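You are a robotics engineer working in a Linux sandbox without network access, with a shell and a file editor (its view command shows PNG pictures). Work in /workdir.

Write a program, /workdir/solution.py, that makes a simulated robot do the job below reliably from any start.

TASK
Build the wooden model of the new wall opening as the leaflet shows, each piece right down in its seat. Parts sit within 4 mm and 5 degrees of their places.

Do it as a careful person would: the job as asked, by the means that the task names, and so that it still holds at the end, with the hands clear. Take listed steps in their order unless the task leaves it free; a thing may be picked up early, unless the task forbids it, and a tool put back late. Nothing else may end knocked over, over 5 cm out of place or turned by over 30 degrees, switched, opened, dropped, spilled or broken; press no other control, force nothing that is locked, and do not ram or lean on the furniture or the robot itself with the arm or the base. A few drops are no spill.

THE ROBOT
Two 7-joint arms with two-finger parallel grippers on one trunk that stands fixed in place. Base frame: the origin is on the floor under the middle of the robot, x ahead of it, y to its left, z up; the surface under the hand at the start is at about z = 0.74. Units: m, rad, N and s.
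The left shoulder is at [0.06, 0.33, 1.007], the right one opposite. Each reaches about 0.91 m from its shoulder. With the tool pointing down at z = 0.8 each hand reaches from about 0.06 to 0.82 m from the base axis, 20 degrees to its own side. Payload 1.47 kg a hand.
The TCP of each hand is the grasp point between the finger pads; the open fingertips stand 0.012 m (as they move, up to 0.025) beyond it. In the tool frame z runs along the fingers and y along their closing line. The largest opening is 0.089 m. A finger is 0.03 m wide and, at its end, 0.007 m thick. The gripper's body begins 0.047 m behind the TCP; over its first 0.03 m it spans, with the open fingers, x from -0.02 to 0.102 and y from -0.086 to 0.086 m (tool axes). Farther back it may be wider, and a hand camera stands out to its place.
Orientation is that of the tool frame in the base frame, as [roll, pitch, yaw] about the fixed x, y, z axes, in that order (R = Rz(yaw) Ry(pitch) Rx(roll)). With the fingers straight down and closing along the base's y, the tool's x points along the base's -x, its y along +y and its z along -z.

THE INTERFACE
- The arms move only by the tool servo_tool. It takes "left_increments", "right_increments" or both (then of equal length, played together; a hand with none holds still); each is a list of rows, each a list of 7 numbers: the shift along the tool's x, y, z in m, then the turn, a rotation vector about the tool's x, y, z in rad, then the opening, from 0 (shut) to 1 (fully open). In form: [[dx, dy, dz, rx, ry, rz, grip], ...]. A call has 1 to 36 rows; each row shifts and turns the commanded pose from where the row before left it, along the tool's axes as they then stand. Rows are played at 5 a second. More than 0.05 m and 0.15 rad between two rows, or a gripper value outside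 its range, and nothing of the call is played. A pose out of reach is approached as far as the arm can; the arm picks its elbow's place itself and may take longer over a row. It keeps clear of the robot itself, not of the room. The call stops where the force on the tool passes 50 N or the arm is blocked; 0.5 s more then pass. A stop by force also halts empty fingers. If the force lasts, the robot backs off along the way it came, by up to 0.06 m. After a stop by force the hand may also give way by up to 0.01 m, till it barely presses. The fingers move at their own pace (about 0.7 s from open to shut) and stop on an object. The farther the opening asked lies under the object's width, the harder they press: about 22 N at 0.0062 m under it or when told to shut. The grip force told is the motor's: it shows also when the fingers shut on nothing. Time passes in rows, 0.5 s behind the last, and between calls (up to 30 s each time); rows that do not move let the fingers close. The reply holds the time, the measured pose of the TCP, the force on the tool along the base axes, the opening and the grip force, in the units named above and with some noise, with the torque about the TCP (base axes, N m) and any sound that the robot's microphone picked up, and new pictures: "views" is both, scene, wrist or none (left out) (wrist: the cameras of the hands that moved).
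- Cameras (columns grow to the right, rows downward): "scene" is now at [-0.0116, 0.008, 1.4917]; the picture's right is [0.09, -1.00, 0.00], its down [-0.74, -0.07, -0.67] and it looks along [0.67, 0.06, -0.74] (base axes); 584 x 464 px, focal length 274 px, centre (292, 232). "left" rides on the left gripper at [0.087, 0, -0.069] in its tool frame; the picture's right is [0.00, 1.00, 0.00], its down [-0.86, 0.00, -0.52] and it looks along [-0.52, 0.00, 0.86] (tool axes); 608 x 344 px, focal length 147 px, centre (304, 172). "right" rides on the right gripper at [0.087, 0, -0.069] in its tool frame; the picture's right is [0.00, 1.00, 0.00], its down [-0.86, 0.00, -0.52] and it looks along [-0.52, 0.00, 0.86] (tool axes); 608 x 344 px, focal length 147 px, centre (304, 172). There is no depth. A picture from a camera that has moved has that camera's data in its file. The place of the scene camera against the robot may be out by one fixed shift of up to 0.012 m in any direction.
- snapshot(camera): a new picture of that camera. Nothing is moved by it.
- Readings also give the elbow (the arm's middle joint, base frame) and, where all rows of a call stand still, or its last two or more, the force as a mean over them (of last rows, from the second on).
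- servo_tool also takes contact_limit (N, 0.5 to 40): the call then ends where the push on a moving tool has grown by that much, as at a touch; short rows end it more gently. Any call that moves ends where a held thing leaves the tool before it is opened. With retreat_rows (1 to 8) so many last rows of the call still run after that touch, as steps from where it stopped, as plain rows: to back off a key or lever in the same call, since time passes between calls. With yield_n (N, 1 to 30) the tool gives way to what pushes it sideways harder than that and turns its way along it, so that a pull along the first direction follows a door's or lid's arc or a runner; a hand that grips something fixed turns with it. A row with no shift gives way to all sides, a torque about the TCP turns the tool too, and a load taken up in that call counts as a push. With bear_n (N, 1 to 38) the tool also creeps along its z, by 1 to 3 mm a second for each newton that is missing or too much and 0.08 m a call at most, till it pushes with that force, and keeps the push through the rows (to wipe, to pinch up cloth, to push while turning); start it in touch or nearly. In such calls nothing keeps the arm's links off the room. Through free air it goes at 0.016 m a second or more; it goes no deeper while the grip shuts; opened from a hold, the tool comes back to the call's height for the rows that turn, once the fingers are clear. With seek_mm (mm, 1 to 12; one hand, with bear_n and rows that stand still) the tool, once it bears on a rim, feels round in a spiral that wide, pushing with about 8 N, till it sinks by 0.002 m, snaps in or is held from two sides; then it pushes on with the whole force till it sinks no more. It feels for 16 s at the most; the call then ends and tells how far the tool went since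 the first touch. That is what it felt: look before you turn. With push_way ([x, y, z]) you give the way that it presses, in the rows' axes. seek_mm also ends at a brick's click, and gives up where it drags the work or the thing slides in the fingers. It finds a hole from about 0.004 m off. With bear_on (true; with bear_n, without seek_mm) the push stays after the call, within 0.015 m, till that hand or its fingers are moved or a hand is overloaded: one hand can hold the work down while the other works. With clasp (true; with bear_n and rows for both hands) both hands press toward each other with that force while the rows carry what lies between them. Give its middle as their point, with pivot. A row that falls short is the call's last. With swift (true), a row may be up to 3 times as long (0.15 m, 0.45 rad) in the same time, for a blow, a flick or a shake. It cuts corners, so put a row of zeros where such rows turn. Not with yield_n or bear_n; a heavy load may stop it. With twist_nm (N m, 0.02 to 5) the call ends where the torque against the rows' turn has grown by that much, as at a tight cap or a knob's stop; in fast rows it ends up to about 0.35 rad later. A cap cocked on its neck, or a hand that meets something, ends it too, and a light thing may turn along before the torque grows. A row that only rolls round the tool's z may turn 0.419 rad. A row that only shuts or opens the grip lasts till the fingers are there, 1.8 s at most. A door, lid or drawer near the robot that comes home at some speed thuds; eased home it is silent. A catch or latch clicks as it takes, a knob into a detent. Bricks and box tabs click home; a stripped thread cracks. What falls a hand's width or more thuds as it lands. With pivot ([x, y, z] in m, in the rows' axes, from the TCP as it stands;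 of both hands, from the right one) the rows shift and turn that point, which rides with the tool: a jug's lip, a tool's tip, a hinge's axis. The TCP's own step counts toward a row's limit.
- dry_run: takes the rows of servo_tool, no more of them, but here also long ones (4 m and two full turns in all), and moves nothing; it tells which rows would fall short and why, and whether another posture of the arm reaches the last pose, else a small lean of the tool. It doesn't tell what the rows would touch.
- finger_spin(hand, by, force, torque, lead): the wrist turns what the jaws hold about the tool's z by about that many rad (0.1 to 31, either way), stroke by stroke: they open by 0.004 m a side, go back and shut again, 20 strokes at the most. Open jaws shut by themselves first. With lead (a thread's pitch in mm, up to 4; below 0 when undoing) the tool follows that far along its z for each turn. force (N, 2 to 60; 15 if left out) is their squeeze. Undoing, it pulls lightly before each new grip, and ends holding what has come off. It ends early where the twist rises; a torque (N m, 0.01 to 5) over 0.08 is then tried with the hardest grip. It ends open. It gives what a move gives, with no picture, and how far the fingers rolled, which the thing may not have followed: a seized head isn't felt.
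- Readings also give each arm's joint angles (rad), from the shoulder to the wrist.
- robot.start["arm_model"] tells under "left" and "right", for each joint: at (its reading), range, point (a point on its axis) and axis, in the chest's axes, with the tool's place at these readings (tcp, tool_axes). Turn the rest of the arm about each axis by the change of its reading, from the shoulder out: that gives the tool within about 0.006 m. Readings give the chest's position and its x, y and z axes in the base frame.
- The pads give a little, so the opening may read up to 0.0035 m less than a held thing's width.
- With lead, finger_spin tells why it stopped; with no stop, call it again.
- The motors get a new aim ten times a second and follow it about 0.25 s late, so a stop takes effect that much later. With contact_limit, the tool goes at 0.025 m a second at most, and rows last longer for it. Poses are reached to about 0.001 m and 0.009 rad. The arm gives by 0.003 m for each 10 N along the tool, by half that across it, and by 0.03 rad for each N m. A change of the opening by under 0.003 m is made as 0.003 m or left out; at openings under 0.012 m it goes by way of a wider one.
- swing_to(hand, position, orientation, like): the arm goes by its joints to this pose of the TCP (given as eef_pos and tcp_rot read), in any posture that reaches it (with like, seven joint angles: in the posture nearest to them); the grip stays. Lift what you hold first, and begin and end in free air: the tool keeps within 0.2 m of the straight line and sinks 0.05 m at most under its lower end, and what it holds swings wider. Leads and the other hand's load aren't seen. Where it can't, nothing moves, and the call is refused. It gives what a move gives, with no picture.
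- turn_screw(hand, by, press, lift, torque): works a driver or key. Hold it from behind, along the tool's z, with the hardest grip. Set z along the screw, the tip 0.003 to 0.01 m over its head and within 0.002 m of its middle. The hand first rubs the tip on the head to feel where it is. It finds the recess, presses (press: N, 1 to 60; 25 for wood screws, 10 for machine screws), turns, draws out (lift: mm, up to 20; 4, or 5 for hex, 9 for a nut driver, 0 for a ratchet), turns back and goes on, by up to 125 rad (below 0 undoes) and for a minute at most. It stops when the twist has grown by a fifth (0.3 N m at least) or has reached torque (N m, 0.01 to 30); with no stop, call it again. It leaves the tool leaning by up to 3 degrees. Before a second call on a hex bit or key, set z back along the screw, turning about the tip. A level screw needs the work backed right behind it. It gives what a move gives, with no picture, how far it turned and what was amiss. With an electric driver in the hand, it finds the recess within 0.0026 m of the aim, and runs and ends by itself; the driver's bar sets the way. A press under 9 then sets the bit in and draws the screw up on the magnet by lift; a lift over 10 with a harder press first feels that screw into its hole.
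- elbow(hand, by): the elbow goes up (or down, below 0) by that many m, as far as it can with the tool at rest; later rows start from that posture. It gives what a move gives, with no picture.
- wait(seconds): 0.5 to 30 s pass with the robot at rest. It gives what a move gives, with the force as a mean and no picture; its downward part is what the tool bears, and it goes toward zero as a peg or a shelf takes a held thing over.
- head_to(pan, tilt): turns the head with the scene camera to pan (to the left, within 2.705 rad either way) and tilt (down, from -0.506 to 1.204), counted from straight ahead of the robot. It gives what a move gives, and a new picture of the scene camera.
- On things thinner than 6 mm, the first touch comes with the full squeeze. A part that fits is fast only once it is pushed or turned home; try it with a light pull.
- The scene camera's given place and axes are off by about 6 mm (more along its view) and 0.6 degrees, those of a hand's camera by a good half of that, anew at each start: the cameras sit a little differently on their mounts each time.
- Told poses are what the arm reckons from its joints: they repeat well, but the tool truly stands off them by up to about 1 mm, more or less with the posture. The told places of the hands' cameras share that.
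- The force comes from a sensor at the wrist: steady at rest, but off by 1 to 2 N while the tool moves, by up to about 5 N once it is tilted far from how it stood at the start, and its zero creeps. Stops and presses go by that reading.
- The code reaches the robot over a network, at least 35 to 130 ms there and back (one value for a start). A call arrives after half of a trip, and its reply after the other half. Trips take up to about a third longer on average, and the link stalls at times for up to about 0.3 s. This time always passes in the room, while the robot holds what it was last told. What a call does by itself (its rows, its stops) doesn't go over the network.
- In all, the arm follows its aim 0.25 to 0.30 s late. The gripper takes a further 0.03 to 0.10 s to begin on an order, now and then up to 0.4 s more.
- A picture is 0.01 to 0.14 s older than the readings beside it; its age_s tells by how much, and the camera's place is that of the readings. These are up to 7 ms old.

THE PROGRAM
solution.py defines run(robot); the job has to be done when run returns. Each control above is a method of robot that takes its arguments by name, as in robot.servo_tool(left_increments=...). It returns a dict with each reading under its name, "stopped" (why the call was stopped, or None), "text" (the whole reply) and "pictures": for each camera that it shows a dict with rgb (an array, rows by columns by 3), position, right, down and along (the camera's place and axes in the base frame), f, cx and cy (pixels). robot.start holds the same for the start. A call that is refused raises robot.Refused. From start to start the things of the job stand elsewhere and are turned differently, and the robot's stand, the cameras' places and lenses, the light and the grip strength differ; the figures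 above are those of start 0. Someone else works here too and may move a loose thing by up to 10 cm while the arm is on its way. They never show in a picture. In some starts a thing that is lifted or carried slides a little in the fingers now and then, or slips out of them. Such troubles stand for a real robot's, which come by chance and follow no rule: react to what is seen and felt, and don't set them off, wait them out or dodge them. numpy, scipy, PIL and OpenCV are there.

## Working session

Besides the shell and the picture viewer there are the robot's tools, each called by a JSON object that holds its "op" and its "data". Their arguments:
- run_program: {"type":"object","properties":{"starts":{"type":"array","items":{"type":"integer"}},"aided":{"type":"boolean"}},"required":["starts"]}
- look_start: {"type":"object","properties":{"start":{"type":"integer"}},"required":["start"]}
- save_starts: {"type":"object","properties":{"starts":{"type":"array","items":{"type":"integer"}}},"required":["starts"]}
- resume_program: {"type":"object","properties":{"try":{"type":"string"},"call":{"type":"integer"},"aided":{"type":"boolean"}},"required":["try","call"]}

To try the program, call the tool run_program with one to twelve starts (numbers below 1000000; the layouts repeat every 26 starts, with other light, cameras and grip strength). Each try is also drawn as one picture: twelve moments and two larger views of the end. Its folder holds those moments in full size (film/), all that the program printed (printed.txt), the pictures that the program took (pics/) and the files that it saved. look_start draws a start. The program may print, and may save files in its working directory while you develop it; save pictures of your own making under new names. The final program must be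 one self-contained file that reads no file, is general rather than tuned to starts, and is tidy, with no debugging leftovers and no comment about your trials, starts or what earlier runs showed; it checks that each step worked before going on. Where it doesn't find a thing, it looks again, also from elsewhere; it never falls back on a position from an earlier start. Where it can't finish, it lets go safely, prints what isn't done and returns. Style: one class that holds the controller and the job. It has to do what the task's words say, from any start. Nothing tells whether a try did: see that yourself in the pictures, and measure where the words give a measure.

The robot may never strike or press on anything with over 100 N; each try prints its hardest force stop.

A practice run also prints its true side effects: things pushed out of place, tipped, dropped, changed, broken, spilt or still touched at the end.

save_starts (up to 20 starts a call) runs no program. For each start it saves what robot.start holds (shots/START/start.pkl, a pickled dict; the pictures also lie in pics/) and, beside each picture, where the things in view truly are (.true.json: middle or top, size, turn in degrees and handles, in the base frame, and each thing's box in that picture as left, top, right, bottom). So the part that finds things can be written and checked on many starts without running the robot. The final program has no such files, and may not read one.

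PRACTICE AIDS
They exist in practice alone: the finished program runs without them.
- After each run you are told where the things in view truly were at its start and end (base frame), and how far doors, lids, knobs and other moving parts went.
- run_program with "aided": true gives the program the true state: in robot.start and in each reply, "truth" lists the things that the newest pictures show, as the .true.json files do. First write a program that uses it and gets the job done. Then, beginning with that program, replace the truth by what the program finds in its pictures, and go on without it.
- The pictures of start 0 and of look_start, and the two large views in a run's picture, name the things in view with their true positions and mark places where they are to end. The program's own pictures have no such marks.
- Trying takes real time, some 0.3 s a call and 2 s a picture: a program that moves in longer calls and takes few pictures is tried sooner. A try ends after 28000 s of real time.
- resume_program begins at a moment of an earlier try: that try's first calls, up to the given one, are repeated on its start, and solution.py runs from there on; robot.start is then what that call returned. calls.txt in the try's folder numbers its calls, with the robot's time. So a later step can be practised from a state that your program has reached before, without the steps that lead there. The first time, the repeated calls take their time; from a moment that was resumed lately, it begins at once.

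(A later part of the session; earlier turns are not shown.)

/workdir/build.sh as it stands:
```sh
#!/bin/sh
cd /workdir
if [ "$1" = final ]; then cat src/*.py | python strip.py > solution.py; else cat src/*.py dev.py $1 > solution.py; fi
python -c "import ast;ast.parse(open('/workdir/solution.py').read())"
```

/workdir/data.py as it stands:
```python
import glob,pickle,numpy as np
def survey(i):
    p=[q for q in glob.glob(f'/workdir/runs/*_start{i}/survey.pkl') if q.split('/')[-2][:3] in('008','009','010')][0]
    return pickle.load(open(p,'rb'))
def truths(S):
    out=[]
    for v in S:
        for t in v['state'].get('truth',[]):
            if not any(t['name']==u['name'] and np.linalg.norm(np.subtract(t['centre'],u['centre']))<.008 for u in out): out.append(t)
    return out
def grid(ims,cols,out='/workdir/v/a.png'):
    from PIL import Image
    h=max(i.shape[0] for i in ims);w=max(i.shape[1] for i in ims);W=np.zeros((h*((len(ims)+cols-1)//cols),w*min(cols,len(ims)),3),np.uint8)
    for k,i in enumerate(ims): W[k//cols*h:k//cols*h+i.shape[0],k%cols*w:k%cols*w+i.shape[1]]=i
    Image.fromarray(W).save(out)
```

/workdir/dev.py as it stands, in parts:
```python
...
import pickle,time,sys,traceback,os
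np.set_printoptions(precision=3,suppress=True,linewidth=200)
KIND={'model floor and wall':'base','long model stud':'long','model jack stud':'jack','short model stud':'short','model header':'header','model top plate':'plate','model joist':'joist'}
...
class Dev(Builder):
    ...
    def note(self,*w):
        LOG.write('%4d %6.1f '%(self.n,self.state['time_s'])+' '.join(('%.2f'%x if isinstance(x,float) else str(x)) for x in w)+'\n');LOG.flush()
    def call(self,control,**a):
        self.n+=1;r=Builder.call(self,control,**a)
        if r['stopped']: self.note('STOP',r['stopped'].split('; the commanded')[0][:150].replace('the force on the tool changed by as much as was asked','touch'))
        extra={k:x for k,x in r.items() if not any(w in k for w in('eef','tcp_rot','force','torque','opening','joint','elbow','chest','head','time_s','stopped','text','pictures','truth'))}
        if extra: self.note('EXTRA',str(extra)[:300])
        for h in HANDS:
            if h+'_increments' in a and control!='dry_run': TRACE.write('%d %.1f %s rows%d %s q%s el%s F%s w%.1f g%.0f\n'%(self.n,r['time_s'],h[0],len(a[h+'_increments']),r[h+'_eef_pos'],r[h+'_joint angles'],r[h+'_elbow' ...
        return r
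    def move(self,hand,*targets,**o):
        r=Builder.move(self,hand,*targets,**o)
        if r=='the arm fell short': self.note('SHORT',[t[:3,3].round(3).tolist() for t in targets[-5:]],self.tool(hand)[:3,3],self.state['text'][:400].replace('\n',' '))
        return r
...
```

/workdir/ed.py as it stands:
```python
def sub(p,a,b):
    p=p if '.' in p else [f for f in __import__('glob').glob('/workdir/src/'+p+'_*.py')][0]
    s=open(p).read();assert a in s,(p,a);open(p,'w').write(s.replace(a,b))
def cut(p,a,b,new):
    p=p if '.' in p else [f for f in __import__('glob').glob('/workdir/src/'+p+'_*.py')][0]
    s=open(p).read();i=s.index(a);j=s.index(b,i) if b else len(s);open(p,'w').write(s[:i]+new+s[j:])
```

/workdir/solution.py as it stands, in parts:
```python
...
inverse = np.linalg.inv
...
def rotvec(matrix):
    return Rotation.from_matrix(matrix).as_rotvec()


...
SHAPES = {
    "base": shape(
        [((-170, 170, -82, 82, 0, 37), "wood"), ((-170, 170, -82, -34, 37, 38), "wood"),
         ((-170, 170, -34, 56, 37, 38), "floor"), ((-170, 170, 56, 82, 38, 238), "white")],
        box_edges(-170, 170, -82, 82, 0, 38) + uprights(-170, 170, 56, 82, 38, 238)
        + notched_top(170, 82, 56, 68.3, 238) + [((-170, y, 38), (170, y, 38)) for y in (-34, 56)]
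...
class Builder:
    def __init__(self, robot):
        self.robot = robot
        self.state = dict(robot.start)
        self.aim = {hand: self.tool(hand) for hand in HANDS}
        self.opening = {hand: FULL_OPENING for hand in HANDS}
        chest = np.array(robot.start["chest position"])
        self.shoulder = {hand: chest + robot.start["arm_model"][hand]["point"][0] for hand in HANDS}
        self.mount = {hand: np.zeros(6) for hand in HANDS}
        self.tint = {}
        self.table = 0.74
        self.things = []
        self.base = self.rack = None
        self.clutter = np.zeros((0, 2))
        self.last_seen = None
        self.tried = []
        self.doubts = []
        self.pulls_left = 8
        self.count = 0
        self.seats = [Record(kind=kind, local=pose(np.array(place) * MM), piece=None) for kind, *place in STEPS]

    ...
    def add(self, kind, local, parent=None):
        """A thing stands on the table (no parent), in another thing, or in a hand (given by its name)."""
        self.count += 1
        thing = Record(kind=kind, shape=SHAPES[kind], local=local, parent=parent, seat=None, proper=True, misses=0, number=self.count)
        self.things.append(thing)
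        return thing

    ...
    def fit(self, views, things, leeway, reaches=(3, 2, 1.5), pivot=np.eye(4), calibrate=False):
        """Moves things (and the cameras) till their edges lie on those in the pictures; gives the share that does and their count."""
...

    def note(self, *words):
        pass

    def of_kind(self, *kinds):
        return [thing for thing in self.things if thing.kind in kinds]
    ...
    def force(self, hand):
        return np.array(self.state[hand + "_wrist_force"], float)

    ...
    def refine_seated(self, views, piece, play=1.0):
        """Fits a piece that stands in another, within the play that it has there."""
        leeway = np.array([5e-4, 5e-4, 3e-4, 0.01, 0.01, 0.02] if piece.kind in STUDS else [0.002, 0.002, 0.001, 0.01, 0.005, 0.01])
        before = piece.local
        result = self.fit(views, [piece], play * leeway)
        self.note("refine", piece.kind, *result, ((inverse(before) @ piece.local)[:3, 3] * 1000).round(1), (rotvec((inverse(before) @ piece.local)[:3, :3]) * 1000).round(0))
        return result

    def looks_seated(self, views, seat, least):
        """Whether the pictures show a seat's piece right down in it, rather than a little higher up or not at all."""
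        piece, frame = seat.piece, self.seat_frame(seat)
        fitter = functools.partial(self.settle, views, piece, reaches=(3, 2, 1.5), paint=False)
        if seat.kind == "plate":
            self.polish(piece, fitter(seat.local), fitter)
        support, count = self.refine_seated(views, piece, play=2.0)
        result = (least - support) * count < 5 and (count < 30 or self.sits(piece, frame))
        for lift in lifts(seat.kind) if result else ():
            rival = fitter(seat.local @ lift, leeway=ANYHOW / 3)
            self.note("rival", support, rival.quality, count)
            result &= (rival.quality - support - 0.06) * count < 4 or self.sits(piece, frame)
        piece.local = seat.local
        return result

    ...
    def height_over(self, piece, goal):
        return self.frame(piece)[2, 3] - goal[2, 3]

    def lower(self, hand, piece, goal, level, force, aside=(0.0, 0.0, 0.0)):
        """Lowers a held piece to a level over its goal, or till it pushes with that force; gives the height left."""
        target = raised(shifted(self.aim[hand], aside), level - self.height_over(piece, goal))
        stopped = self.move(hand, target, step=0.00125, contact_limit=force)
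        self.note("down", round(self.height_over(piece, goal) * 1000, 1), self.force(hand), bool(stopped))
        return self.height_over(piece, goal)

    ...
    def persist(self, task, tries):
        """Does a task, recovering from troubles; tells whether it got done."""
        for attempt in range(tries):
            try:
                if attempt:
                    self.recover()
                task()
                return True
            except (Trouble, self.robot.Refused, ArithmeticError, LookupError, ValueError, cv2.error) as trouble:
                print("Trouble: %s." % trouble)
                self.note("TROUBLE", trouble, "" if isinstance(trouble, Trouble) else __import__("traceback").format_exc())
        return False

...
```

```bash
cd /workdir && for d in runs/025_* runs/023_start3[06]; do echo $d $(stat -c %y $d/solution.py | cut -c12-19) $(ls $d/look*.pkl | head -1 | xargs stat -c %y | cut -c12-19) $(stat -c %y $d/log.txt | cut -c12-19) $(stat -c %y $d/film.png | cut -c12-19); done
```

```text
runs/025_start52 08:00:45 08:00:59 08:23:18 00:00:00
runs/025_start54 08:00:20 08:00:35 08:22:02 00:00:00
runs/025_start58 08:00:22 08:00:36 08:20:55 00:00:00
runs/025_start59 08:00:43 08:00:58 08:24:54 00:00:00
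runs/025_start61 08:01:12 08:01:26 08:21:42 00:00:00
runs/025_start64 08:00:22 08:00:38 08:25:15 00:00:00
runs/025_start65 08:00:44 08:00:58 08:24:09 00:00:00
runs/025_start66 08:01:12 08:01:26 08:22:51 00:00:00
runs/025_start67 08:01:12 08:01:26 08:22:36 00:00:00
runs/025_start69 08:00:42 08:00:57 08:24:52 00:00:00
runs/025_start71 08:00:20 08:00:36 08:22:15 00:00:00
runs/025_start72 08:01:13 08:01:29 08:28:49 00:00:00
runs/023_start30 05:13:39 05:13:49 05:35:10 00:00:00
runs/023_start36 05:13:25 05:13:35 05:31:54 00:00:00
```

```bash
cd /workdir && f(){ awk -v a=$2 -v b=$3 '$1>=a && $1<=b' runs/025_start$1/log.txt | grep -v -E "route|truth (long|short|jack|header|base|plate)|rival|steer" | cut -c1-130; echo; }; f 65 285 307; f 67 300 322; f 59 362 387;  f 72 440 464
```

```text
 285  599.5 STOP stopped in row 10 (left hand): touch
 285  599.5 down 5.20 [-0.4  0.   0.3] True
 289  605.7 STOP stopped in row 10 (left hand): touch
 289  605.7 down 11.20 [0.2 0.3 1.3] True
 290  607.6 STOP stopped in row 7 (left hand): touch
 290  607.6 down 11.20 [0.2 0.3 0.8] True
 294  613.0 down 9.60 [-0.2 -0.5  4.7] False
 295  616.1 STOP stopped in row 11 (left hand): touch
 295  616.1 down 2.40 [-0.3 -1.3  0.6] True
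 299  620.5 confirm base 0.93 0.92 0.93 [-0.157 -0.13 ] 0
 299  620.5 refine joist 0.43 80.00 [ 0.7 -0.2  0.6] [-1.  0. -7.]
 307  631.2 confirm base 0.97 0.97 0.97 [-0.282 -0.183] 0
 307  631.2 refine joist 0.57 192.00 [-1.3 -1.6  4.2] [-31.  -9. -21.]
 307  631.2 sits joist [-1.4 -1.3  4.2] [-31.  -9. -21.]
 307  631.2 TROUBLE the joist is not down in its seat 

 300  666.9 confirm joist 0.76 0.76 0.79 [-0.892 -3.32 ] -3
 302  671.1 shut 9.90 [-0.6 -0.7 -0.4]
 305  680.2 confirm base 0.95 0.95 0.95 [ 0.175 -0.606] 0
 305  680.2 refine plate 0.88 160.00 [ 1.1 -0.1  0.4] [-1.  1.  5.]
 308  685.0 down 11.90 [ 0.3 -0.5  5. ] False
 309  688.0 down 4.20 [-1.8 -0.4 13.1] False
 313  693.6 confirm base 0.95 0.95 0.95 [-0.242  0.298] 0
 313  693.6 refine joist 0.29 80.00 [ 2.2 -2.3 -0.3] [ 4. -1. -7.]
 322  713.2 confirm base 0.89 0.89 0.89 [ 1.407 -0.848] 0
 322  713.2 refine joist 0.48 237.00 [ 1.5 -1.8  1.1] [ 6. -3.  4.]
 322  713.2 sits joist [ 1.5 -1.9  1.1] [ 6. -3.  4.]
 322  713.2 sits joist [ 0.8 -0.4  6.9] [-72. -17.  -7.]
 322  713.2 sits joist [ 0.8 -0.5  6.3] [-93. -16. -10.]
 322  713.2 sits joist [ 1.3 -2.7  7. ] [-121.   -3.    4.]
 322  713.2 TROUBLE the joist is not down in its seat 

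 363  786.4 shut 10.10 [ 0.2  0.6 -0.1]
 366  795.8    truth joist 21 held [-0.3  1.5  0.5] tilt 0 dyaw 0.5
 366  795.8 confirm base 0.93 0.93 0.93 [ 0.46  -0.329] 0
 366  795.8 refine plate 0.78 193.81 [ 1.5 -0.   0.4] [10. -0.  2.]
 371  802.6 STOP stopped in row 10 (left hand): touch
 371  802.6 down 11.20 [ 0.8 -0.5  0.2] True
 372  805.6 down 3.30 [ 0.7 -0.5  8.1] False
 376  812.0    truth joist 21  [0.4 0.1 5.8] tilt 6 dyaw 0.5
 376  812.0 confirm base 0.89 0.89 0.89 [-0.261  0.141] 0
 376  812.0 refine joist 0.31 81.00 [0.3 0.3 1.2] [ 3. -2. 13.]
 378  815.5    truth joist 21  [ 0.7 -0.   5.7] tilt 6 dyaw 0.5
 387  834.4 confirm base 0.80 0.79 0.80 [ 1.237 -1.028] -1
 387  834.4 refine joist 0.45 289.00 [0.1 2.  4.6] [24.  2. 13.]
 387  834.4 sits joist [0.1 1.7 4.6] [24.  2. 13.]
 387  834.4 TROUBLE the joist is not down in its seat 

 442  949.9    truth joist 16 held [-0.6 -0.   0.4] tilt 0 dyaw -0.1
 442  949.9 confirm base 0.97 0.97 0.97 [-0.372 -0.441] 0
 442  949.9 refine plate 0.55 100.00 [-1.2  0.2 -0.3] [-3. -2. -0.]
 446  955.8 STOP stopped in row 10 (right hand): touch
 446  955.8 down 12.50 [-0.8 -0.4  0.7] True
 447  957.8 STOP stopped in row 7 (right hand): touch
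 447  957.8 down 12.00 [-1.5 -0.5  0.1] True
 451  963.2 down 10.60 [-2.1 -1.2  4.8] False
 452  966.1 STOP stopped in row 11 (right hand): touch
 452  966.1 down 4.50 [-1.3 -0.6  1.6] True
 456  970.7    truth joist 16  [1.8 1.4 7. ] tilt 6 dyaw -1.0
 456  970.7 confirm base 0.92 0.92 0.92 [0.14  0.599] -1
 456  970.7 refine joist 0.27 80.00 [0.3 0.5 1.9] [-10.   1.  -4.]
 458  973.8    truth joist 16  [1.7 0.8 7. ] tilt 6 dyaw -0.9
 464  982.7 confirm base 0.92 0.92 0.92 [-0.199 -0.431] 0
 464  982.7 refine joist 0.51 201.00 [-1.3  1.4  1.5] [ 13.   1. -27.]
 464  982.7 sits joist [-1.2  1.2  1.5] [ 13.   1. -27.]
 464  982.7 sits joist [-1.5  2.5  6.1] [95.  6. -9.]
 464  982.7 sits joist [-1.5  1.9  6.7] [131. -24. -19.]
 464  982.7 TROUBLE the joist is not down in its seat 
```

```bash
cd /workdir && f(){ awk -v a=$2 -v b=$3 '$1>=a && $1<=b' runs/025_start$1/log.txt | grep -v -E "route|truth (short|header|base|plate)|steer$4" | cut -c1-150; echo; }; f 59 421 439 "|truth" | grep -v rival | head -40;  f 71 40 70 "|truth"; f 71 195 232 "|truth|rival"; f 69 79 118 "|rod|truth long"
```

```text
 421  902.8 confirm base 0.87 0.86 0.87 [ 1.319 -1.097] 0
 421  902.8 refine joist 0.81 112.20 [1.5 0.5 2.3] [22. -2.  9.]
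 421  902.8 sits joist [1.4 0.2 2.3] [22. -2.  9.]
 421  902.8 sits joist [1.7 1.9 5.3] [-25. -33.   9.]
 421  902.8 sits joist [1.7 2.1 5.5] [-32. -32.   9.]
 421  902.8 refine joist 0.85 159.00 [ 1.1 -0.4  0.8] [-2. 13. 10.]
 421  902.8 sits joist [ 1.3 -0.4  0.8] [-2. 13. 10.]
 421  902.8 refine joist 0.78 169.00 [0.9 0.5 0.2] [-6.  9.  8.]
 421  902.8 sits joist [1.  0.6 0.2] [-6.  9.  8.]
 421  902.8 refine joist 0.70 248.00 [ 1.3 -0.1 -0.1] [-6.  6.  5.]
 421  902.8 sits joist [ 1.4 -0.  -0.1] [-6.  6.  5.]
 421  902.8 refine joist 0.72 295.00 [1.2 0.2 0.2] [ 1. 20. 11.]
 421  902.8 sits joist [1.4 0.2 0.2] [ 1. 20. 11.]
 421  902.8 refine joist 0.81 287.37 [ 0.8 -0.6  0.2] [-5. 16. 13.]
 421  902.8 sits joist [ 1.  -0.5  0.2] [-5. 16. 13.]
 421  902.8 TROUBLE the joist is not down in its seat 
 429  913.6 rod 0.5969361 [ 0.35  -0.078  0.911] [ 0.336  0.    -0.942]
 429  913.6 rod 0.5947392 [ 0.363 -0.067  0.863] [ 0.245  0.307 -0.92 ]
 429  913.6 rod 0.5758491 [ 0.347 -0.078  0.921] [-0.114 -0.398  0.91 ]
 429  913.6 locate joist 7.26 0.86 [ 0.343 -0.114  0.976] [-0.041 -0.014  0.999] [2.643 3.955 5.76  7.26 ]
 429  913.6 sits joist [ 1.2 -0.2  0.3] [-15.  41.   6.]
 437  927.1 confirm base 0.86 0.86 0.86 [-0.712 -0.702] 0
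 437  927.1 refine joist 0.85 110.12 [1.6 0.1 2. ] [22.  2. 10.]
 437  927.1 sits joist [ 1.6 -0.1  2. ] [22.  2. 10.]
 437  927.1 refine joist 0.88 162.00 [ 1.1 -0.5  1.2] [-2. 12.  9.]
 437  927.1 sits joist [ 1.2 -0.4  1.2] [-2. 12.  9.]
 437  927.1 refine joist 0.73 169.00 [0.8 0.7 0.6] [-6.  5.  7.]
 437  927.1 sits joist [0.9 0.7 0.6] [-6.  5.  7.]
 437  927.1 refine joist 0.67 246.00 [ 1.1 -0.1  0.2] [-6.  3.  4.]
 437  927.1 sits joist [ 1.1 -0.   0.2] [-6.  3.  4.]
 437  927.1 refine joist 0.74 295.00 [1.1 0.4 0.3] [-3. 16. 10.]
 437  927.1 sits joist [1.3 0.5 0.3] [-3. 16. 10.]
 437  927.1 refine joist 0.74 267.66 [ 0.9 -0.5  0.2] [-8. 12.  9.]
 437  927.1 sits joist [ 1.  -0.4  0.2] [-8. 12.  9.]
 439  932.3 seat errors 1/1 1/1 1/0 1/0 1/1 ? ? ? 1/0 1/0 1/0 1/0 1/0 1/0 1/0 1/0 1/0

  40  127.0   drag [ 5.3 -0.1 -4.2] [0.22, 0.54, -0.54] 37.60 [-45.6  -5.4   2.7]
  41  128.4   drag [ 4.9  1.1 -3.4] [0.2, 0.52, -0.39] 37.60 [-69.4  -6.5   3.6]
  45  133.4 confirm base 0.26 0.27 0.97 [10.589  1.082] -17
  45  133.4 stand here 13.00 0
  45  133.4 stand [ 0.595 -0.035] 0 4.32 10.99
  45  133.4 stand [ 0.56  -0.035] 0 4.34 10.69
  45  133.4 stand [ 0.63  -0.035] 0 4.74 13.04
  45  133.4 stand [0.56 0.  ] 0 4.80 10.91
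  45  133.4 stand [0.595 0.   ] 0 5.09 10.92
  45  133.4 stand [0.63 0.  ] 0 5.89 11.30
  45  133.4 pull right 4.80 [0.035 0.069 0.233] 0.30 [-0.067 -0.003  0.   ]
  49  142.6 confirm base 0.97 0.97 0.97 [ 0.185 -0.029] 0
  52  148.4   drag [-4.  -2.  -0.5] [-0.02, 0.88, 0.06] 34.40 [-2.1  0.6  0.5]
  53  149.2   drag [-1.9 -0.3 -4.2] [0.21, 0.79, -0.04] 33.90 [-2.   0.6  0.6]
  54  150.0   drag [-2.2 -0.3 -5. ] [0.27, 0.77, -0.04] 33.90 [-1.9  0.6  0.6]
  55  151.4   drag [ 5.5  0.1 -2.8] [0.26, 0.66, -0.3] 33.60 [-18.6  -3.    4.7]
  56  152.8   drag [ 6.5  0.1 -1.2] [0.22, 0.66, -0.34] 33.60 [-40.5  -3.9   6.2]
  57  154.2   drag [ 6.  -0.8 -1.4] [0.21, 0.62, -0.32] 33.30 [-62.   -6.1   7.3]
  58  155.6 SHORT [[0.691, -0.075, 0.97]] [ 0.699 -0.079  0.979] time_s: 155.6 left_eef_pos: [0.3017, 0.5388, 1.1408] left_tcp_rot: [-3.138, -0.201, 0
  61  159.6 confirm base 0.23 0.27 0.98 [11.115 -1.226] -17
  61  159.6 stand here 9.98 0
  61  159.6 take jack right 0.71 0.50 0.00 [0.    0.    0.128]
  65  168.8 confirm rack 0.94 0.94 0.94 [-0.205  0.313] -4
  65  168.8 refine jack 0.52 57.00 [-0.2 -0.   0. ] [4. 0. 3.]
  67  172.7 shut 9.90 [-0.1  0.  -0.2]
  70  180.3 confirm base 0.96 0.96 0.96 [-0.301 -0.236] 0

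 195  439.3 shut 9.90 [-0.1 -0.1 -0.2]
 198  444.1 confirm base 0.96 0.96 0.96 [ 0.053 -0.102] 0
 202  449.9 down 26.20 [-0.2 -0.2 -0.2] False
 203  455.3 down -0.40 [-0.6 -0.4  3.2] False
 207  459.7 confirm base 0.94 0.94 0.94 [ 0.109 -0.155] -1
 207  459.7 refine long 0.79 75.00 [-0.1  0.1  0.1] [ 4. -2.  7.]
 207  459.7 sits long [-0.3 -0.2  0.1] [ 4. -2.  7.]
 207  459.7 TROUBLE no long within reach 
 207  459.7 stand here 43.15 0
 207  459.7 stand [ 0.56  -0.035] 0 3.82 4.51
 207  459.7 stand [ 0.595 -0.035] 0 3.90 4.40
 207  459.7 stand [0.56 0.  ] 0 4.43 4.64
 207  459.7 stand [0.595 0.   ] 0 4.75 4.78
 207  459.7 stand [ 0.525 -0.035] 1 7.22 7.78
 207  459.7 stand [0.525 0.   ] 1 7.27 8.31
 207  459.7 pull right 0.95 [0.035 0.069 0.22 ] 0.00 [-0.047  0.001  0.   ]
 209  467.7 confirm base 0.97 0.97 0.97 [-0.065  0.083] 0
 212  473.2   drag [-2.6 -0.8 -3.1] [0.1, -0.1, 0.08] 25.90 [-0.4  0.1  0.4]
 213  474.0   drag [-2.7 -1.2 -7.8] [0.15, -0.15, 0.2] 25.90 [-0.4  0.1  0.4]
 214  474.8   drag [-2.6 -0.8 -9.7] [-0.03, -0.2, 0.01] 25.90 [-0.3  0.1  0.5]
 215  476.2   drag [  1.9   0.2 -14.8] [-0.08, -0.05, -0.27] 25.90 [-23.    0.7   1.3]
 216  477.6   drag [  2.7   0.  -14.2] [-0.05, -0.17, -0.31] 25.90 [-46.6   0.1   2.4]
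 220  482.1 confirm base 0.52 0.96 0.96 [3.063 1.174] -20
 220  482.1 stand here 1.71 0
 220  482.1 take long right 0.08 0.30 0.00 [0.    0.    0.198]
 224  489.1 confirm rack 0.84 0.84 0.84 [ 0.173 -0.027] 0
 224  489.1 refine long 0.85 59.00 [ 0. -0.  0.] [3. 2. 2.]
 226  493.1 shut 9.90 [ 0.1 -0.4  0.3]
 229  502.0 confirm base 0.96 0.96 0.96 [0.171 0.028] -1
 231  506.1 down 27.30 [ 0.3 -0.4 -0.5] False
 232  511.7 down -0.60 [-0.6 -1.1  3.7] False

  79  205.0 TROUBLE the jack slipped out of the right hand 
  81  207.9    truth jack 5  [-186.1   60.5  -69. ] tilt 90 dyaw 36.3
  87  218.5 locate jack 7.66 0.93 [ 0.48  -0.278  0.745] [1. 0. 0.] [-1.595  7.599  7.599  7.66 ]
  87  218.5 sits jack [213.1 145.  -69.6] [  273. -1553.   273.]
  87  218.5 sits jack [ -84.9 -194.5  -69. ] [  516. -1508.   516.]
  87  218.5 take jack right 2.77 0.00 0.00 [ 0.023 -0.     0.053]
  89  229.0 confirm jack 0.91 0.91 0.91 [0.083 0.693] -1777
  91  233.1 shut 18.00 [ 0.  -0.2  1.2]
  95  246.7    truth jack 22 held [-0.4 -0.2 -0.2] tilt 73 dyaw -0.3
  96  251.6 grip 0.88 3.70 -0.30 [ 0.  0. -1.] [-0.  1. -0.]
  96  251.6 hand over 1.25 [[ 0.34   0.623 -0.704]
  99  260.5    truth jack 22 held [ 1.1  3.7 -4.2] tilt 52 dyaw 1.5
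  99  260.5 seen 0.44 [-0.732  0.279  0.228] [10.182  2.502  3.61 ]
  99  260.5 TROUBLE the jack is not in the right hand as it should be 
 105  276.7    truth jack 22 held [ 0.2  0.2 -5.7] tilt 79 dyaw 0.3
 106  281.5 grip 0.83 3.22 2.80 [-0.1 -0.  -1.7] [ -0. -93.   0.]
 106  281.5 hand over 1.26 [[ 0.355  0.65  -0.671]
 109  290.5    truth jack 22 held [-0.2  0.6 -1.4] tilt 49 dyaw 0.5
 109  290.5 seen 0.90 [1.18  0.98  0.312] [ 6.61  -8.691  7.204]
 112  295.7 shut 9.90 [ 0.6 -0.2  0. ]
 117  307.8    truth jack 22 held [-0.4 -0.  -0.5] tilt 0 dyaw 0.2
 117  307.8 confirm base 0.97 0.98 0.97 [ 0.894 -0.72 ] 0
```

```bash
cd /workdir && python -c "import black" ; python -c "import pyflakes"; python -c "import yapf"; python -c "import autopep8"; python -V; cat src/*.py | grep -v "self.note(" | awk '{n=length($0); if(n>120)a++; if(n>130)b++; if(n>140)c++} END{print NR,a,b,c}'; grep -n -B2 -A1 "self.note(" src/*.py | grep -v "self.note(" | grep -E "before|result|count" | cut -c1-170
```

```text
Python 3.13.15
1818 93 44 11
src/c_see.py-283-        evidence, count = np.sum([self.traces(view, kind, grid) for view in views], axis=0)
src/c_see.py-284-        for share, middle, way in best_rods(evidence / (count + 1), outer.size.max() / pitch):
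src/f_job.py-118-        moved = np.abs(apply(best.local, thing.shape.corners) - apply(before, thing.shape.corners)).max() > 0.012
src/f_job.py-133-        before = piece.local
src/f_job.py-134-        result = self.fit(views, [piece], play * leeway)
src/f_job.py-136-        return result
src/f_job.py-146-        for lift in lifts(seat.kind) if result else ():
src/f_job.py-149-            result &= (rival.quality - support - 0.06) * count < 4 or self.sits(piece, frame)
src/f_job.py-225-        before = piece.local
src/f_job.py-226-        seen = self.settle([self.look(taker)], piece, before, leeway=ANYHOW / 4, paint=False)
src/f_job.py-255-        along = (apply(best.local, piece.shape.middle) - apply(before, piece.shape.middle)) @ axis
src/f_job.py-256-        piece.local = shifted(best.local, -along * axis) if best.quality > 0.5 else beforeTraceback (most recent call last):
  File "<string>", line 1, in <module>
    import black
ModuleNotFoundError: No module named 'black'
Traceback (most recent call last):
  File "<string>", line 1, in <module>
    import pyflakes
ModuleNotFoundError: No module named 'pyflakes'
Traceback (most recent call last):
  File "<string>", line 1, in <module>
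    import yapf
ModuleNotFoundError: No module named 'yapf'
Traceback (most recent call last):
  File "<string>", line 1, in <module>
    import autopep8
ModuleNotFoundError: No module named 'autopep8'
```

```bash
cd /workdir && cat > v/e.py <<'E'
from ed import *
# development-only bits move out of the sources
sub('c','''        self.count += 1
        thing = Record(kind=kind, shape=SHAPES[kind], local=local, parent=parent, seat=None, proper=True, misses=0, number=self.count)
''','''        thing = Record(kind=kind, shape=SHAPES[kind], local=local, parent=parent, seat=None, proper=True, misses=0)
''')
sub('c','        self.count = 0\n','')
sub('c','''    def note(self, *words):
        pass

''','')
sub('dev.py','''    def call(self,control,**a):''','''    count=0
    def add(self,*a):
        t=Builder.add(self,*a);self.count+=1;t.number=self.count;return t
    def call(self,control,**a):''')
sub('off.py',"np.set_printoptions","Builder.note=lambda *w:None\nnp.set_printoptions")
sub('f','''        before = piece.local
        result = self.fit(views, [piece], play * leeway)
        self.note("refine", piece.kind, *result, ((inverse(before) @ piece.local)[:3, 3] * 1000).round(1), (rotvec((inverse(before) @ piece.local)[:3, :3]) * 1000).round(0))
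        return result
''','''        return self.fit(views, [piece], play * leeway)
''')
sub('f','''        support, count = self.refine_seated(views, piece, play=2.0)
''','''        support, count = self.refine_seated(views, piece, play=2.0)
        self.note("refine", piece.kind, support, count)
''')
sub('f','''        stopped = self.move(hand, target, step=0.00125, contact_limit=force)
        self.note("down", round(self.height_over(piece, goal) * 1000, 1), self.force(hand), bool(stopped))
''','''        self.move(hand, target, step=0.00125, contact_limit=force)
        self.note("down", round(self.height_over(piece, goal) * 1000, 1), self.force(hand))
''')
sub('f','''        """Does a task, recovering from troubles; tells whether it got done."""''','''        """Does a task, getting clear and starting over whatever goes wrong; tells whether it got done."""''')
sub('f','except (Trouble, self.robot.Refused, ArithmeticError, LookupError, ValueError, cv2.error) as trouble:','except Exception as trouble:')
E
PYTHONPATH=. python v/e.py && cat > strip.py <<'E'
import sys
sys.stdout.write(''.join(l for l in sys.stdin if not l.lstrip().startswith('self.note(')))
E
./build.sh final && cp solution.py v/before_wrap.py && grep -n "LW\|LD\|LY\|LZ" solution.py | cut -c1-150; awk 'length($0)>120 {print FILENAME":"FNR": "$0}' src/*.py | grep -v "self.note(" | sed 's#src/##'
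```

```text
178:LW, LD, LY, LZ = 213, 187, 150, 268
191:        [((-LW, LW, 1, LD, 0, 3), "white")],
192:        outline(-LW, LW, 0, LD, 3) + [((-LW, LY, LZ), (LW, LY, LZ))] + [((x, 0, 3), (x, LY, LZ)) for x in (-LW, LW)]),
193:    "board": shape([((-LW, LW, 1, 6, 0, math.hypot(LY, LZ - 3)), "print")], outline(-LW, LW, 0, 0, 0)[:1]),
212:BOARD = pose((0, 0, 3 * MM), rotation((-math.atan2(LY, LZ - 3), 0, 0)))
247:    "leaflet": [("white", 3, [((-LW, LW, 2, 14), 0.5), ((-LW, LW, -14, -2), -0.5)]),
248:                ("white", LZ, [((-LW, LW, LY - 14, LY - 2), 0.3), ((-LW, LW, LY + 4, LY + 16), -0.3)]),
249:                ("white", LZ / 2, [((s * (LW - 7) - 6, s * (LW - 7) + 6, LY / 2 - 20, LY / 2 + 20), 0.2) for s in (-1, 1)]
250:                 + [((s * (LW + 9) - 6, s * (LW + 9) + 6, LY / 2 - 20, LY / 2 + 20), -0.2) for s in (-1, 1)])],
b_shapes.py:52:              for middle in itertools.product(*(spread(low[i], high[i], max(9, 0.7 * min(high - low))) for i in range(3)))]
b_shapes.py:57:                   spots=np.array(spots) * MM, paints=np.array(paints), points=np.array(points) * MM, ways=np.array(ways) * MM)
b_shapes.py:61:     edges = uprights(-5, 5, -9, 9, 6, length - 6) + outline(-3.5, 3.5, -7.5, 7.5, 0) + outline(-3.5, 3.5, -7.5, 7.5, length)
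b_shapes.py:77:         box_edges(-56, 56, -135, 135, 0, 24) + [edge for x in (-32, 32) for y in range(-112, 113, 56) for edge in hole(x, y, 24)]),
b_shapes.py:117: LOOKALIKES = {"wood": ("wood", "yellow"), "yellow": ("wood", "yellow"), "orange": ("orange", "floor", "red"), "red": ("red", "orange")}
b_shapes.py:125:                              ((x, x + 9, -half_y, half_y), -0.15 - 0.2 * share), ((-x - 9, -x, -half_y, half_y), -0.15 - 0.2 * share),
b_shapes.py:126:                              ((-half_x, half_x, y, y + 9), -0.35 + 0.2 * share), ((-half_x, half_x, -y - 9, -y), -0.35 + 0.2 * share)])]
b_shapes.py:137:                 ("white", LZ / 2, [((s * (LW - 7) - 6, s * (LW - 7) + 6, LY / 2 - 20, LY / 2 + 20), 0.2) for s in (-1, 1)]
b_shapes.py:166:     return np.concatenate([right, left, [[(-0.03, -0.055, -0.15), (0.023, 0.055, -0.046)], [(-0.045, -0.045, -0.3), (0.045, 0.045, -0.12)]]])
b_shapes.py:221:     values = map_coordinates(volume, np.moveaxis(first[:, None] + steps[:, None] * ways[:, None], 2, 0), order=1, cval=-1.0)
b_shapes.py:228:         shares[(np.linalg.norm(middles - middles[best], axis=1) < 0.4 * length) & (np.abs(ways @ ways[best]) > 0.9)] = 0.0
b_shapes.py:261:     balls = [(x, inner + 0.0035, tip - back, 0.004) for x in (-0.012, -0.004, 0.004, 0.012) for back in (0.003, 0.012, 0.021)]
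b_shapes.py:263:     balls += list(np.linspace((0, inner + 0.014, tip - 0.052, 0.01), (0, 0.043 + 0.37 * opening, -0.045 - 0.25 * opening, 0.01), 4))
b_shapes.py:268: # Width between the fingers, the piece's axis across them, how deep it sinks into its seat, the pieces that it meets there.
b_shapes.py:287: MEETING_PLACES = [flat_pose(x, 0.0, z, yaw) for z in (1.02, 1.12, 1.22) for x in (0.45, 0.35) for yaw in (0.0, 0.5, -0.5)]
b_shapes.py:308:     return [end @ turned(outer.middle, angle * along) for angle in np.arange(0, 2 * math.pi / max(1, len(symmetries(kind)) // 2), step) for end in ends]
b_shapes.py:315:     tips = [turned(-side * end, np.cross(side * end, UP) * height / (2 * end @ end)) for side in (-1, 1) for height in heights]
b_shapes.py:324:     shares = (0.0,) if kind in STUDS else (0.0, 0.3, -0.3, 0.55, -0.55, 0.8, -0.8, 1.08, -1.08) if far else (0.0, 0.25, -0.25, 0.5, -0.5)
b_shapes.py:327:     for flip, share, tilt, swing in itertools.product((0, 1), shares, np.arange(0.0, 0.95 if far else 0.75, 0.1), swings):
b_shapes.py:332:         position[2] = size[2] - 0.012 * (kind != "short") if kind in STUDS else 0.003 + 0.0245 * math.cos(tilt) + 0.016 * math.sin(tilt)
b_shapes.py:336:             opening = (spec.width + 0.045 * abs(math.sin(swing))) / math.cos(swing) + (PLACE_GAP if 0 < abs(swing) < 0.3 else PICK_GAP)
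b_shapes.py:339:             result.append(Record(cost=cost, tool=tool, proper=True, width=spec.width, swing=turned(pads, (0.0, 0.0, swing)),
c_see.py:46:         return any(thing is other for other in group) or (isinstance(thing.parent, Record) and self.belongs(thing.parent, group))
c_see.py:62:                       error=np.zeros(6), chances={}, tool=self.tool(hand), hands=[self.hand_solid(each) for each in HANDS])
c_see.py:85:         """Gaps (px) from a thing's edges to those in a picture, with weights and slopes by its twist and the camera's."""
c_see.py:103:         """Moves things (and the cameras) till their edges lie on those in the pictures; gives the share that does and their count."""
c_see.py:118:             gaps, strength, share = (np.concatenate([vars(t)[key] for t in terms]) for key in ("gaps", "weights", "share"))
c_see.py:135:             ground = np.array(list(itertools.product(np.arange(0.22, 0.92, 0.012), np.arange(-0.42, 0.52, 0.012), [self.table])))
c_see.py:137:             tones = sample(np.log(view.image + 0.003), self.project(view, ground[keep] if keep.any() else ground)[0][None])[0]
c_see.py:140:             brown = (hues > (0.15, -0.65)).all(1) if tint is None else (np.abs(hues - tint[::2] + tint[1]) < 0.12).all(1)
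c_see.py:155:                 found += list(np.max([sample(self.chance(view, each), pixels[None])[0] for each in (paint, PALER.get(paint, paint))], axis=0))
c_see.py:199:         quality, count = self.fit(views, [thing], leeway, reaches, pose(thing.shape.middle, self.frame(thing)[:3, :3].T))
c_see.py:204:         others = self.solids([(self.frame(other), other.shape.boxes) for other in self.of_kind("joist", *STUDS) if other is not thing])
c_see.py:205:         if thing.kind in SPECS and len(others.halves) and (self.gaps(self.body(thing) * (1, 1, 1, 0), others) == 0).mean() > 0.2:
c_see.py:214:             rival = max((fitter(shifted(best.local, sign * jump)) for jump in jumps for sign in (-1, 1)), key=lambda each: each.merit)
c_see.py:226:             area, yaws = np.repeat(thing.local[:2, 3], 2) + (-0.14, 0.14, -0.14, 0.14), yaw_of(thing.local) + np.arange(-0.8, 0.81, 0.05)
c_see.py:229:         return [self.settle(views, thing, local @ flip) for local in self.candidates(views, thing, area, yaws) for flip in flips]
c_see.py:258:         rays = np.c_[(np.c_[columns.ravel(), rows.ravel()] - view.middle) / view.focal, np.ones(rows.size)] @ camera[:3, :3].T
c_see.py:260:         coats = ["hand"] * sum(len(boxes) for _, boxes in view.hands) + [coat for thing in self.things for coat in thing.shape.coats]
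c_see.py:274:         sees = (np.abs(pixels - np.stack([column, row], axis=-1)) < 1).all(-1) & (seen[..., 2] < depth[row // 2, column // 2])
c_see.py:280:         grid = np.moveaxis(np.mgrid[area[0]:area[1]:pitch, area[2]:area[3]:pitch, self.table:self.table + 0.28:pitch], 0, -1)
c_see.py:319:                 fits += [self.settle(views, piece, shifted(flat, aside * level_across(flat[:3, outer.along]))) for aside in (-0.008, 0.0, 0.008)]
c_see.py:320:         homes = [self.frame(self.rack) @ slot for slot in self.free_slots(kind)] + [self.seat_frame(self.next_seat(kind))]
c_see.py:336:         return [slot for slot in slots if all(stud.parent is not self.rack or distance(stud.local, slot) > 0.01 for stud in self.of_kind(kind))]
d_move.py:55:         return Record(turns=backs[:, :3, :3].reshape(-1, 3).T, shifts=backs[:, :3, 3] - boxes.mean(1), halves=(boxes[:, 1] - boxes[:, 0]) / 2)
d_move.py:65:         inside = np.abs((balls[:, :3] @ obstacles.turns).reshape(len(balls), -1, 3) + obstacles.shifts) - obstacles.halves
d_move.py:70:         return np.concatenate([carried(tool, balls) for tool in tools] + [self.posture(hand, tool).balls for tool in tools])
d_move.py:120:             if not stopped and (distance(self.aim[hand], self.tool(hand)) > 0.012 or angle_between(self.aim[hand], self.tool(hand)) > 0.08):
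d_move.py:151:                 ends.append([self.within_reach(hand, side, end[2, 3] + chance.uniform(0, 1) ** 2 * (height - end[2, 3])),
d_move.py:162:                 wanted = min(0.028, *(room - 0.002 + 0.2 * distance(tool, end) for room, end in zip(spare, (start, goal))))
d_move.py:164:                 margin = min(margin, self.clearance(hand, [tool], balls, obstacles) - wanted, 0.645 - arm.stretch, (arm.room + 0.01) / 4)
d_move.py:225:             if self.move(hand, shifted(turned(middle, 0.6 * turn) @ self.aim[hand], 0.7 * miss.mean(0)), contact_limit=6):
e_plan.py:38:                     if min(self.gaps(carried(raised(tool, height), HAND_BODY), body).min() for height in (-depth, 0.04, 0.08)) > 0.004:
e_plan.py:39:                         result.append(Record(cost=100 * (0.012 - depth) + 10 * abs(along) + 2 * (abs(share) == 1), proper=False, width=width,
e_plan.py:40:                                              tool=inverse(frame) @ raised(tool, -depth), swing=np.eye(4), opening=opening))
e_plan.py:96:         plans = [self.best_transfer(piece, self.seat_frames(seat)) for piece in self.spare(seat.kind)] + [Record(cost=math.inf)]
e_plan.py:99:                 cost = self.best_transfer(piece, [], far=True).cost + self.best_transfer(piece, self.seat_frames(seat), pick=False).cost
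e_plan.py:153:             tools = [raised(frame @ seat.local @ grip.tool, SPECS[seat.kind].depth + 0.025) for grip in grips_for(seat.kind, False)[:6]]
e_plan.py:154:             stretches = [self.posture(hand, tool).stretch for hand in ([nearer] if seat.kind in STUDS else HANDS) for tool in tools]
e_plan.py:158:             cost += min([HOPELESS] + [price + 300 * max(0.0, 0.02 - self.gaps(balls, model).min()) for price, balls in picks])
e_plan.py:181:                     cleared = [entry for entry, room in zip(reach, rooms) if room[1:].min() < min(0.02, room[0]) or room[-1] < 0.03]
e_plan.py:200:         for x, y, yaw in itertools.product(np.arange(0.27, 0.62, 0.04), np.arange(-0.48, 0.52, 0.04), np.arange(4) * math.pi / 4):
e_plan.py:221:             onward = self.best_transfer(piece, self.seat_frames(seat)).cost - self.best_transfer(piece, self.seat_frames(seat), pick=False).cost
e_plan.py:234:         """A frame on a bare place, if possible within reach of both hands, to lay a held piece down however it is held."""
e_plan.py:238:         middle, hand_itself = apply(tool @ piece.local, piece.shape.middle), carried(tool, hand_balls(self.state[hand + "_opening"]))
e_plan.py:239:         lowest = min(apply(tool @ piece.local, piece.shape.corners)[:, 2].min(), (hand_itself[:, 2] - hand_itself[:, 3]).min())
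e_plan.py:244:                 cost = 0.003 * rank + self.stance_cost(hand, tool, (0.0, 0.05, 0.1), self.state[hand + "_opening"] + PICK_GAP, obstacles)
e_plan.py:252:         """A meeting of the hands in mid-air at which the other one gets a proper grip on a piece that the giver holds so."""
e_plan.py:260:             taking = np.concatenate([carried(second @ pose((0.0, 0.0, -back)), hand_balls(grip.opening)) for back in (0.0, 0.025)])
e_plan.py:266:             side, up = (vector / np.linalg.norm(vector) for vector in ((second[:3, 2] - (0, 0, 1)) * SIDE[giver], -second[:3, 2] - (0, 0, 1)))
e_plan.py:270:                 if total < best.cost and self.clearance(giver, [tool], np.concatenate([loaded, taking]), obstacles) > 0.05:
e_plan.py:277:         picks = [Record(cost=grip.cost + self.pick_cost(hand, piece, grip, obstacles), hand=hand, piece=piece, grip=grip)
e_plan.py:281:                 pick.cost += min(3 * DETOUR, self.plan_handover(pick.hand, piece, inverse(pick.grip.tool), pick.grip.width).cost)
e_plan.py:288:         obstacles = self.solids([(self.frame(thing), thing.shape.boxes) for thing in self.things if thing is not self.base])
e_plan.py:290:         for along, flip, tilt, roll in itertools.product(np.linspace(-0.14, 0.14, 9), (0, 1), (0.0, 0.2, 0.4, 0.6), rolls):
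e_plan.py:293:             for hand, stroke in itertools.product(HANDS, [way[:4]] if roll or abs(along) > 0.08 else [way, way[:len(way) // 2 + 1]]):
e_plan.py:298:                     cost += max(self.stance_cost(hand, shifted(tool, shift), (0.0, 0.065), 0.06, obstacles) for shift in stroke[::-2])
f_job.py:7:                 ((0.42, 0.27, 1.10, 0.0, 0.54), (0.74, 0.18, 1.10, -0.25, 0.6), (0.56, 0.04, 1.09, -1.9, 0.3), (0.50, 0.14, 1.09, 1.35, 0.3))]
f_job.py:23:             stops.append((hand, self.within_reach(hand, tool_pose((x - 0.04, y, 0.0), self.bearing(hand, (x, y)), 0.55), 1.07)))
f_job.py:45:         self.fit(views, self.of_kind("base", "rack", "plate", "header", "joist"), ON_TABLE, (2, 2, 1.5, 1.5), calibrate=True)
f_job.py:57:         return [kind for kind in SPECS for _ in range(sum(seat.kind == kind for seat in self.seats) - len(self.of_kind(kind)))]
f_job.py:87:         change = min((inverse(frame) @ self.frame(piece) @ turn for turn in symmetries(piece.kind)), key=lambda each: -each.trace())
f_job.py:102:         if not self.search(views, thing, near=True, least=0.45) and not self.search(views + self.bench_views(), thing, least=0.45):
f_job.py:114:             best = max([best] + [rival for rival in rivals if rival.quality > best.quality + 0.1], key=lambda each: each.merit)
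f_job.py:132:         leeway = np.array([5e-4, 5e-4, 3e-4, 0.01, 0.01, 0.02] if piece.kind in STUDS else [0.002, 0.002, 0.001, 0.01, 0.005, 0.01])
f_job.py:240:         """Shows a held piece to the other hand's camera, which sees from the side how it has turned and slid across its length."""
f_job.py:248:         slides = [pose((x, 0, z)) @ turned(PADS, (0, turn, 0)) for x in (-0.008, 0.0, 0.008) for z in (0.0, 0.008) for turn in turns]
f_job.py:250:         fits = [self.settle([view], piece, slide @ before @ way, (4, 3, 2, 1.5), BETWEEN_PADS, paint=False) for slide in slides for way in ways]
f_job.py:340:             point = piece.shape.high * (0, 0, 1) if piece.kind == "long" else apply(inverse(self.frame(self.base) @ nominal), frame[:3, 3])
f_job.py:349:         """Lowers a piece from a level, this far beside its goal, gently till it has entered; gives the height at which it stops."""
f_job.py:389:         sides = [self.within_reach(hand, shifted(tool, offset * tool[:3, 1]), max(tool[2, 3], 1.05)) for offset in (-0.12, 0.12)]
f_job.py:465:             elif self.clearance(hand, [self.aim[hand]], self.load_balls(hand), self.obstacles(hands=[OTHER[hand]])) < 0.04:
```

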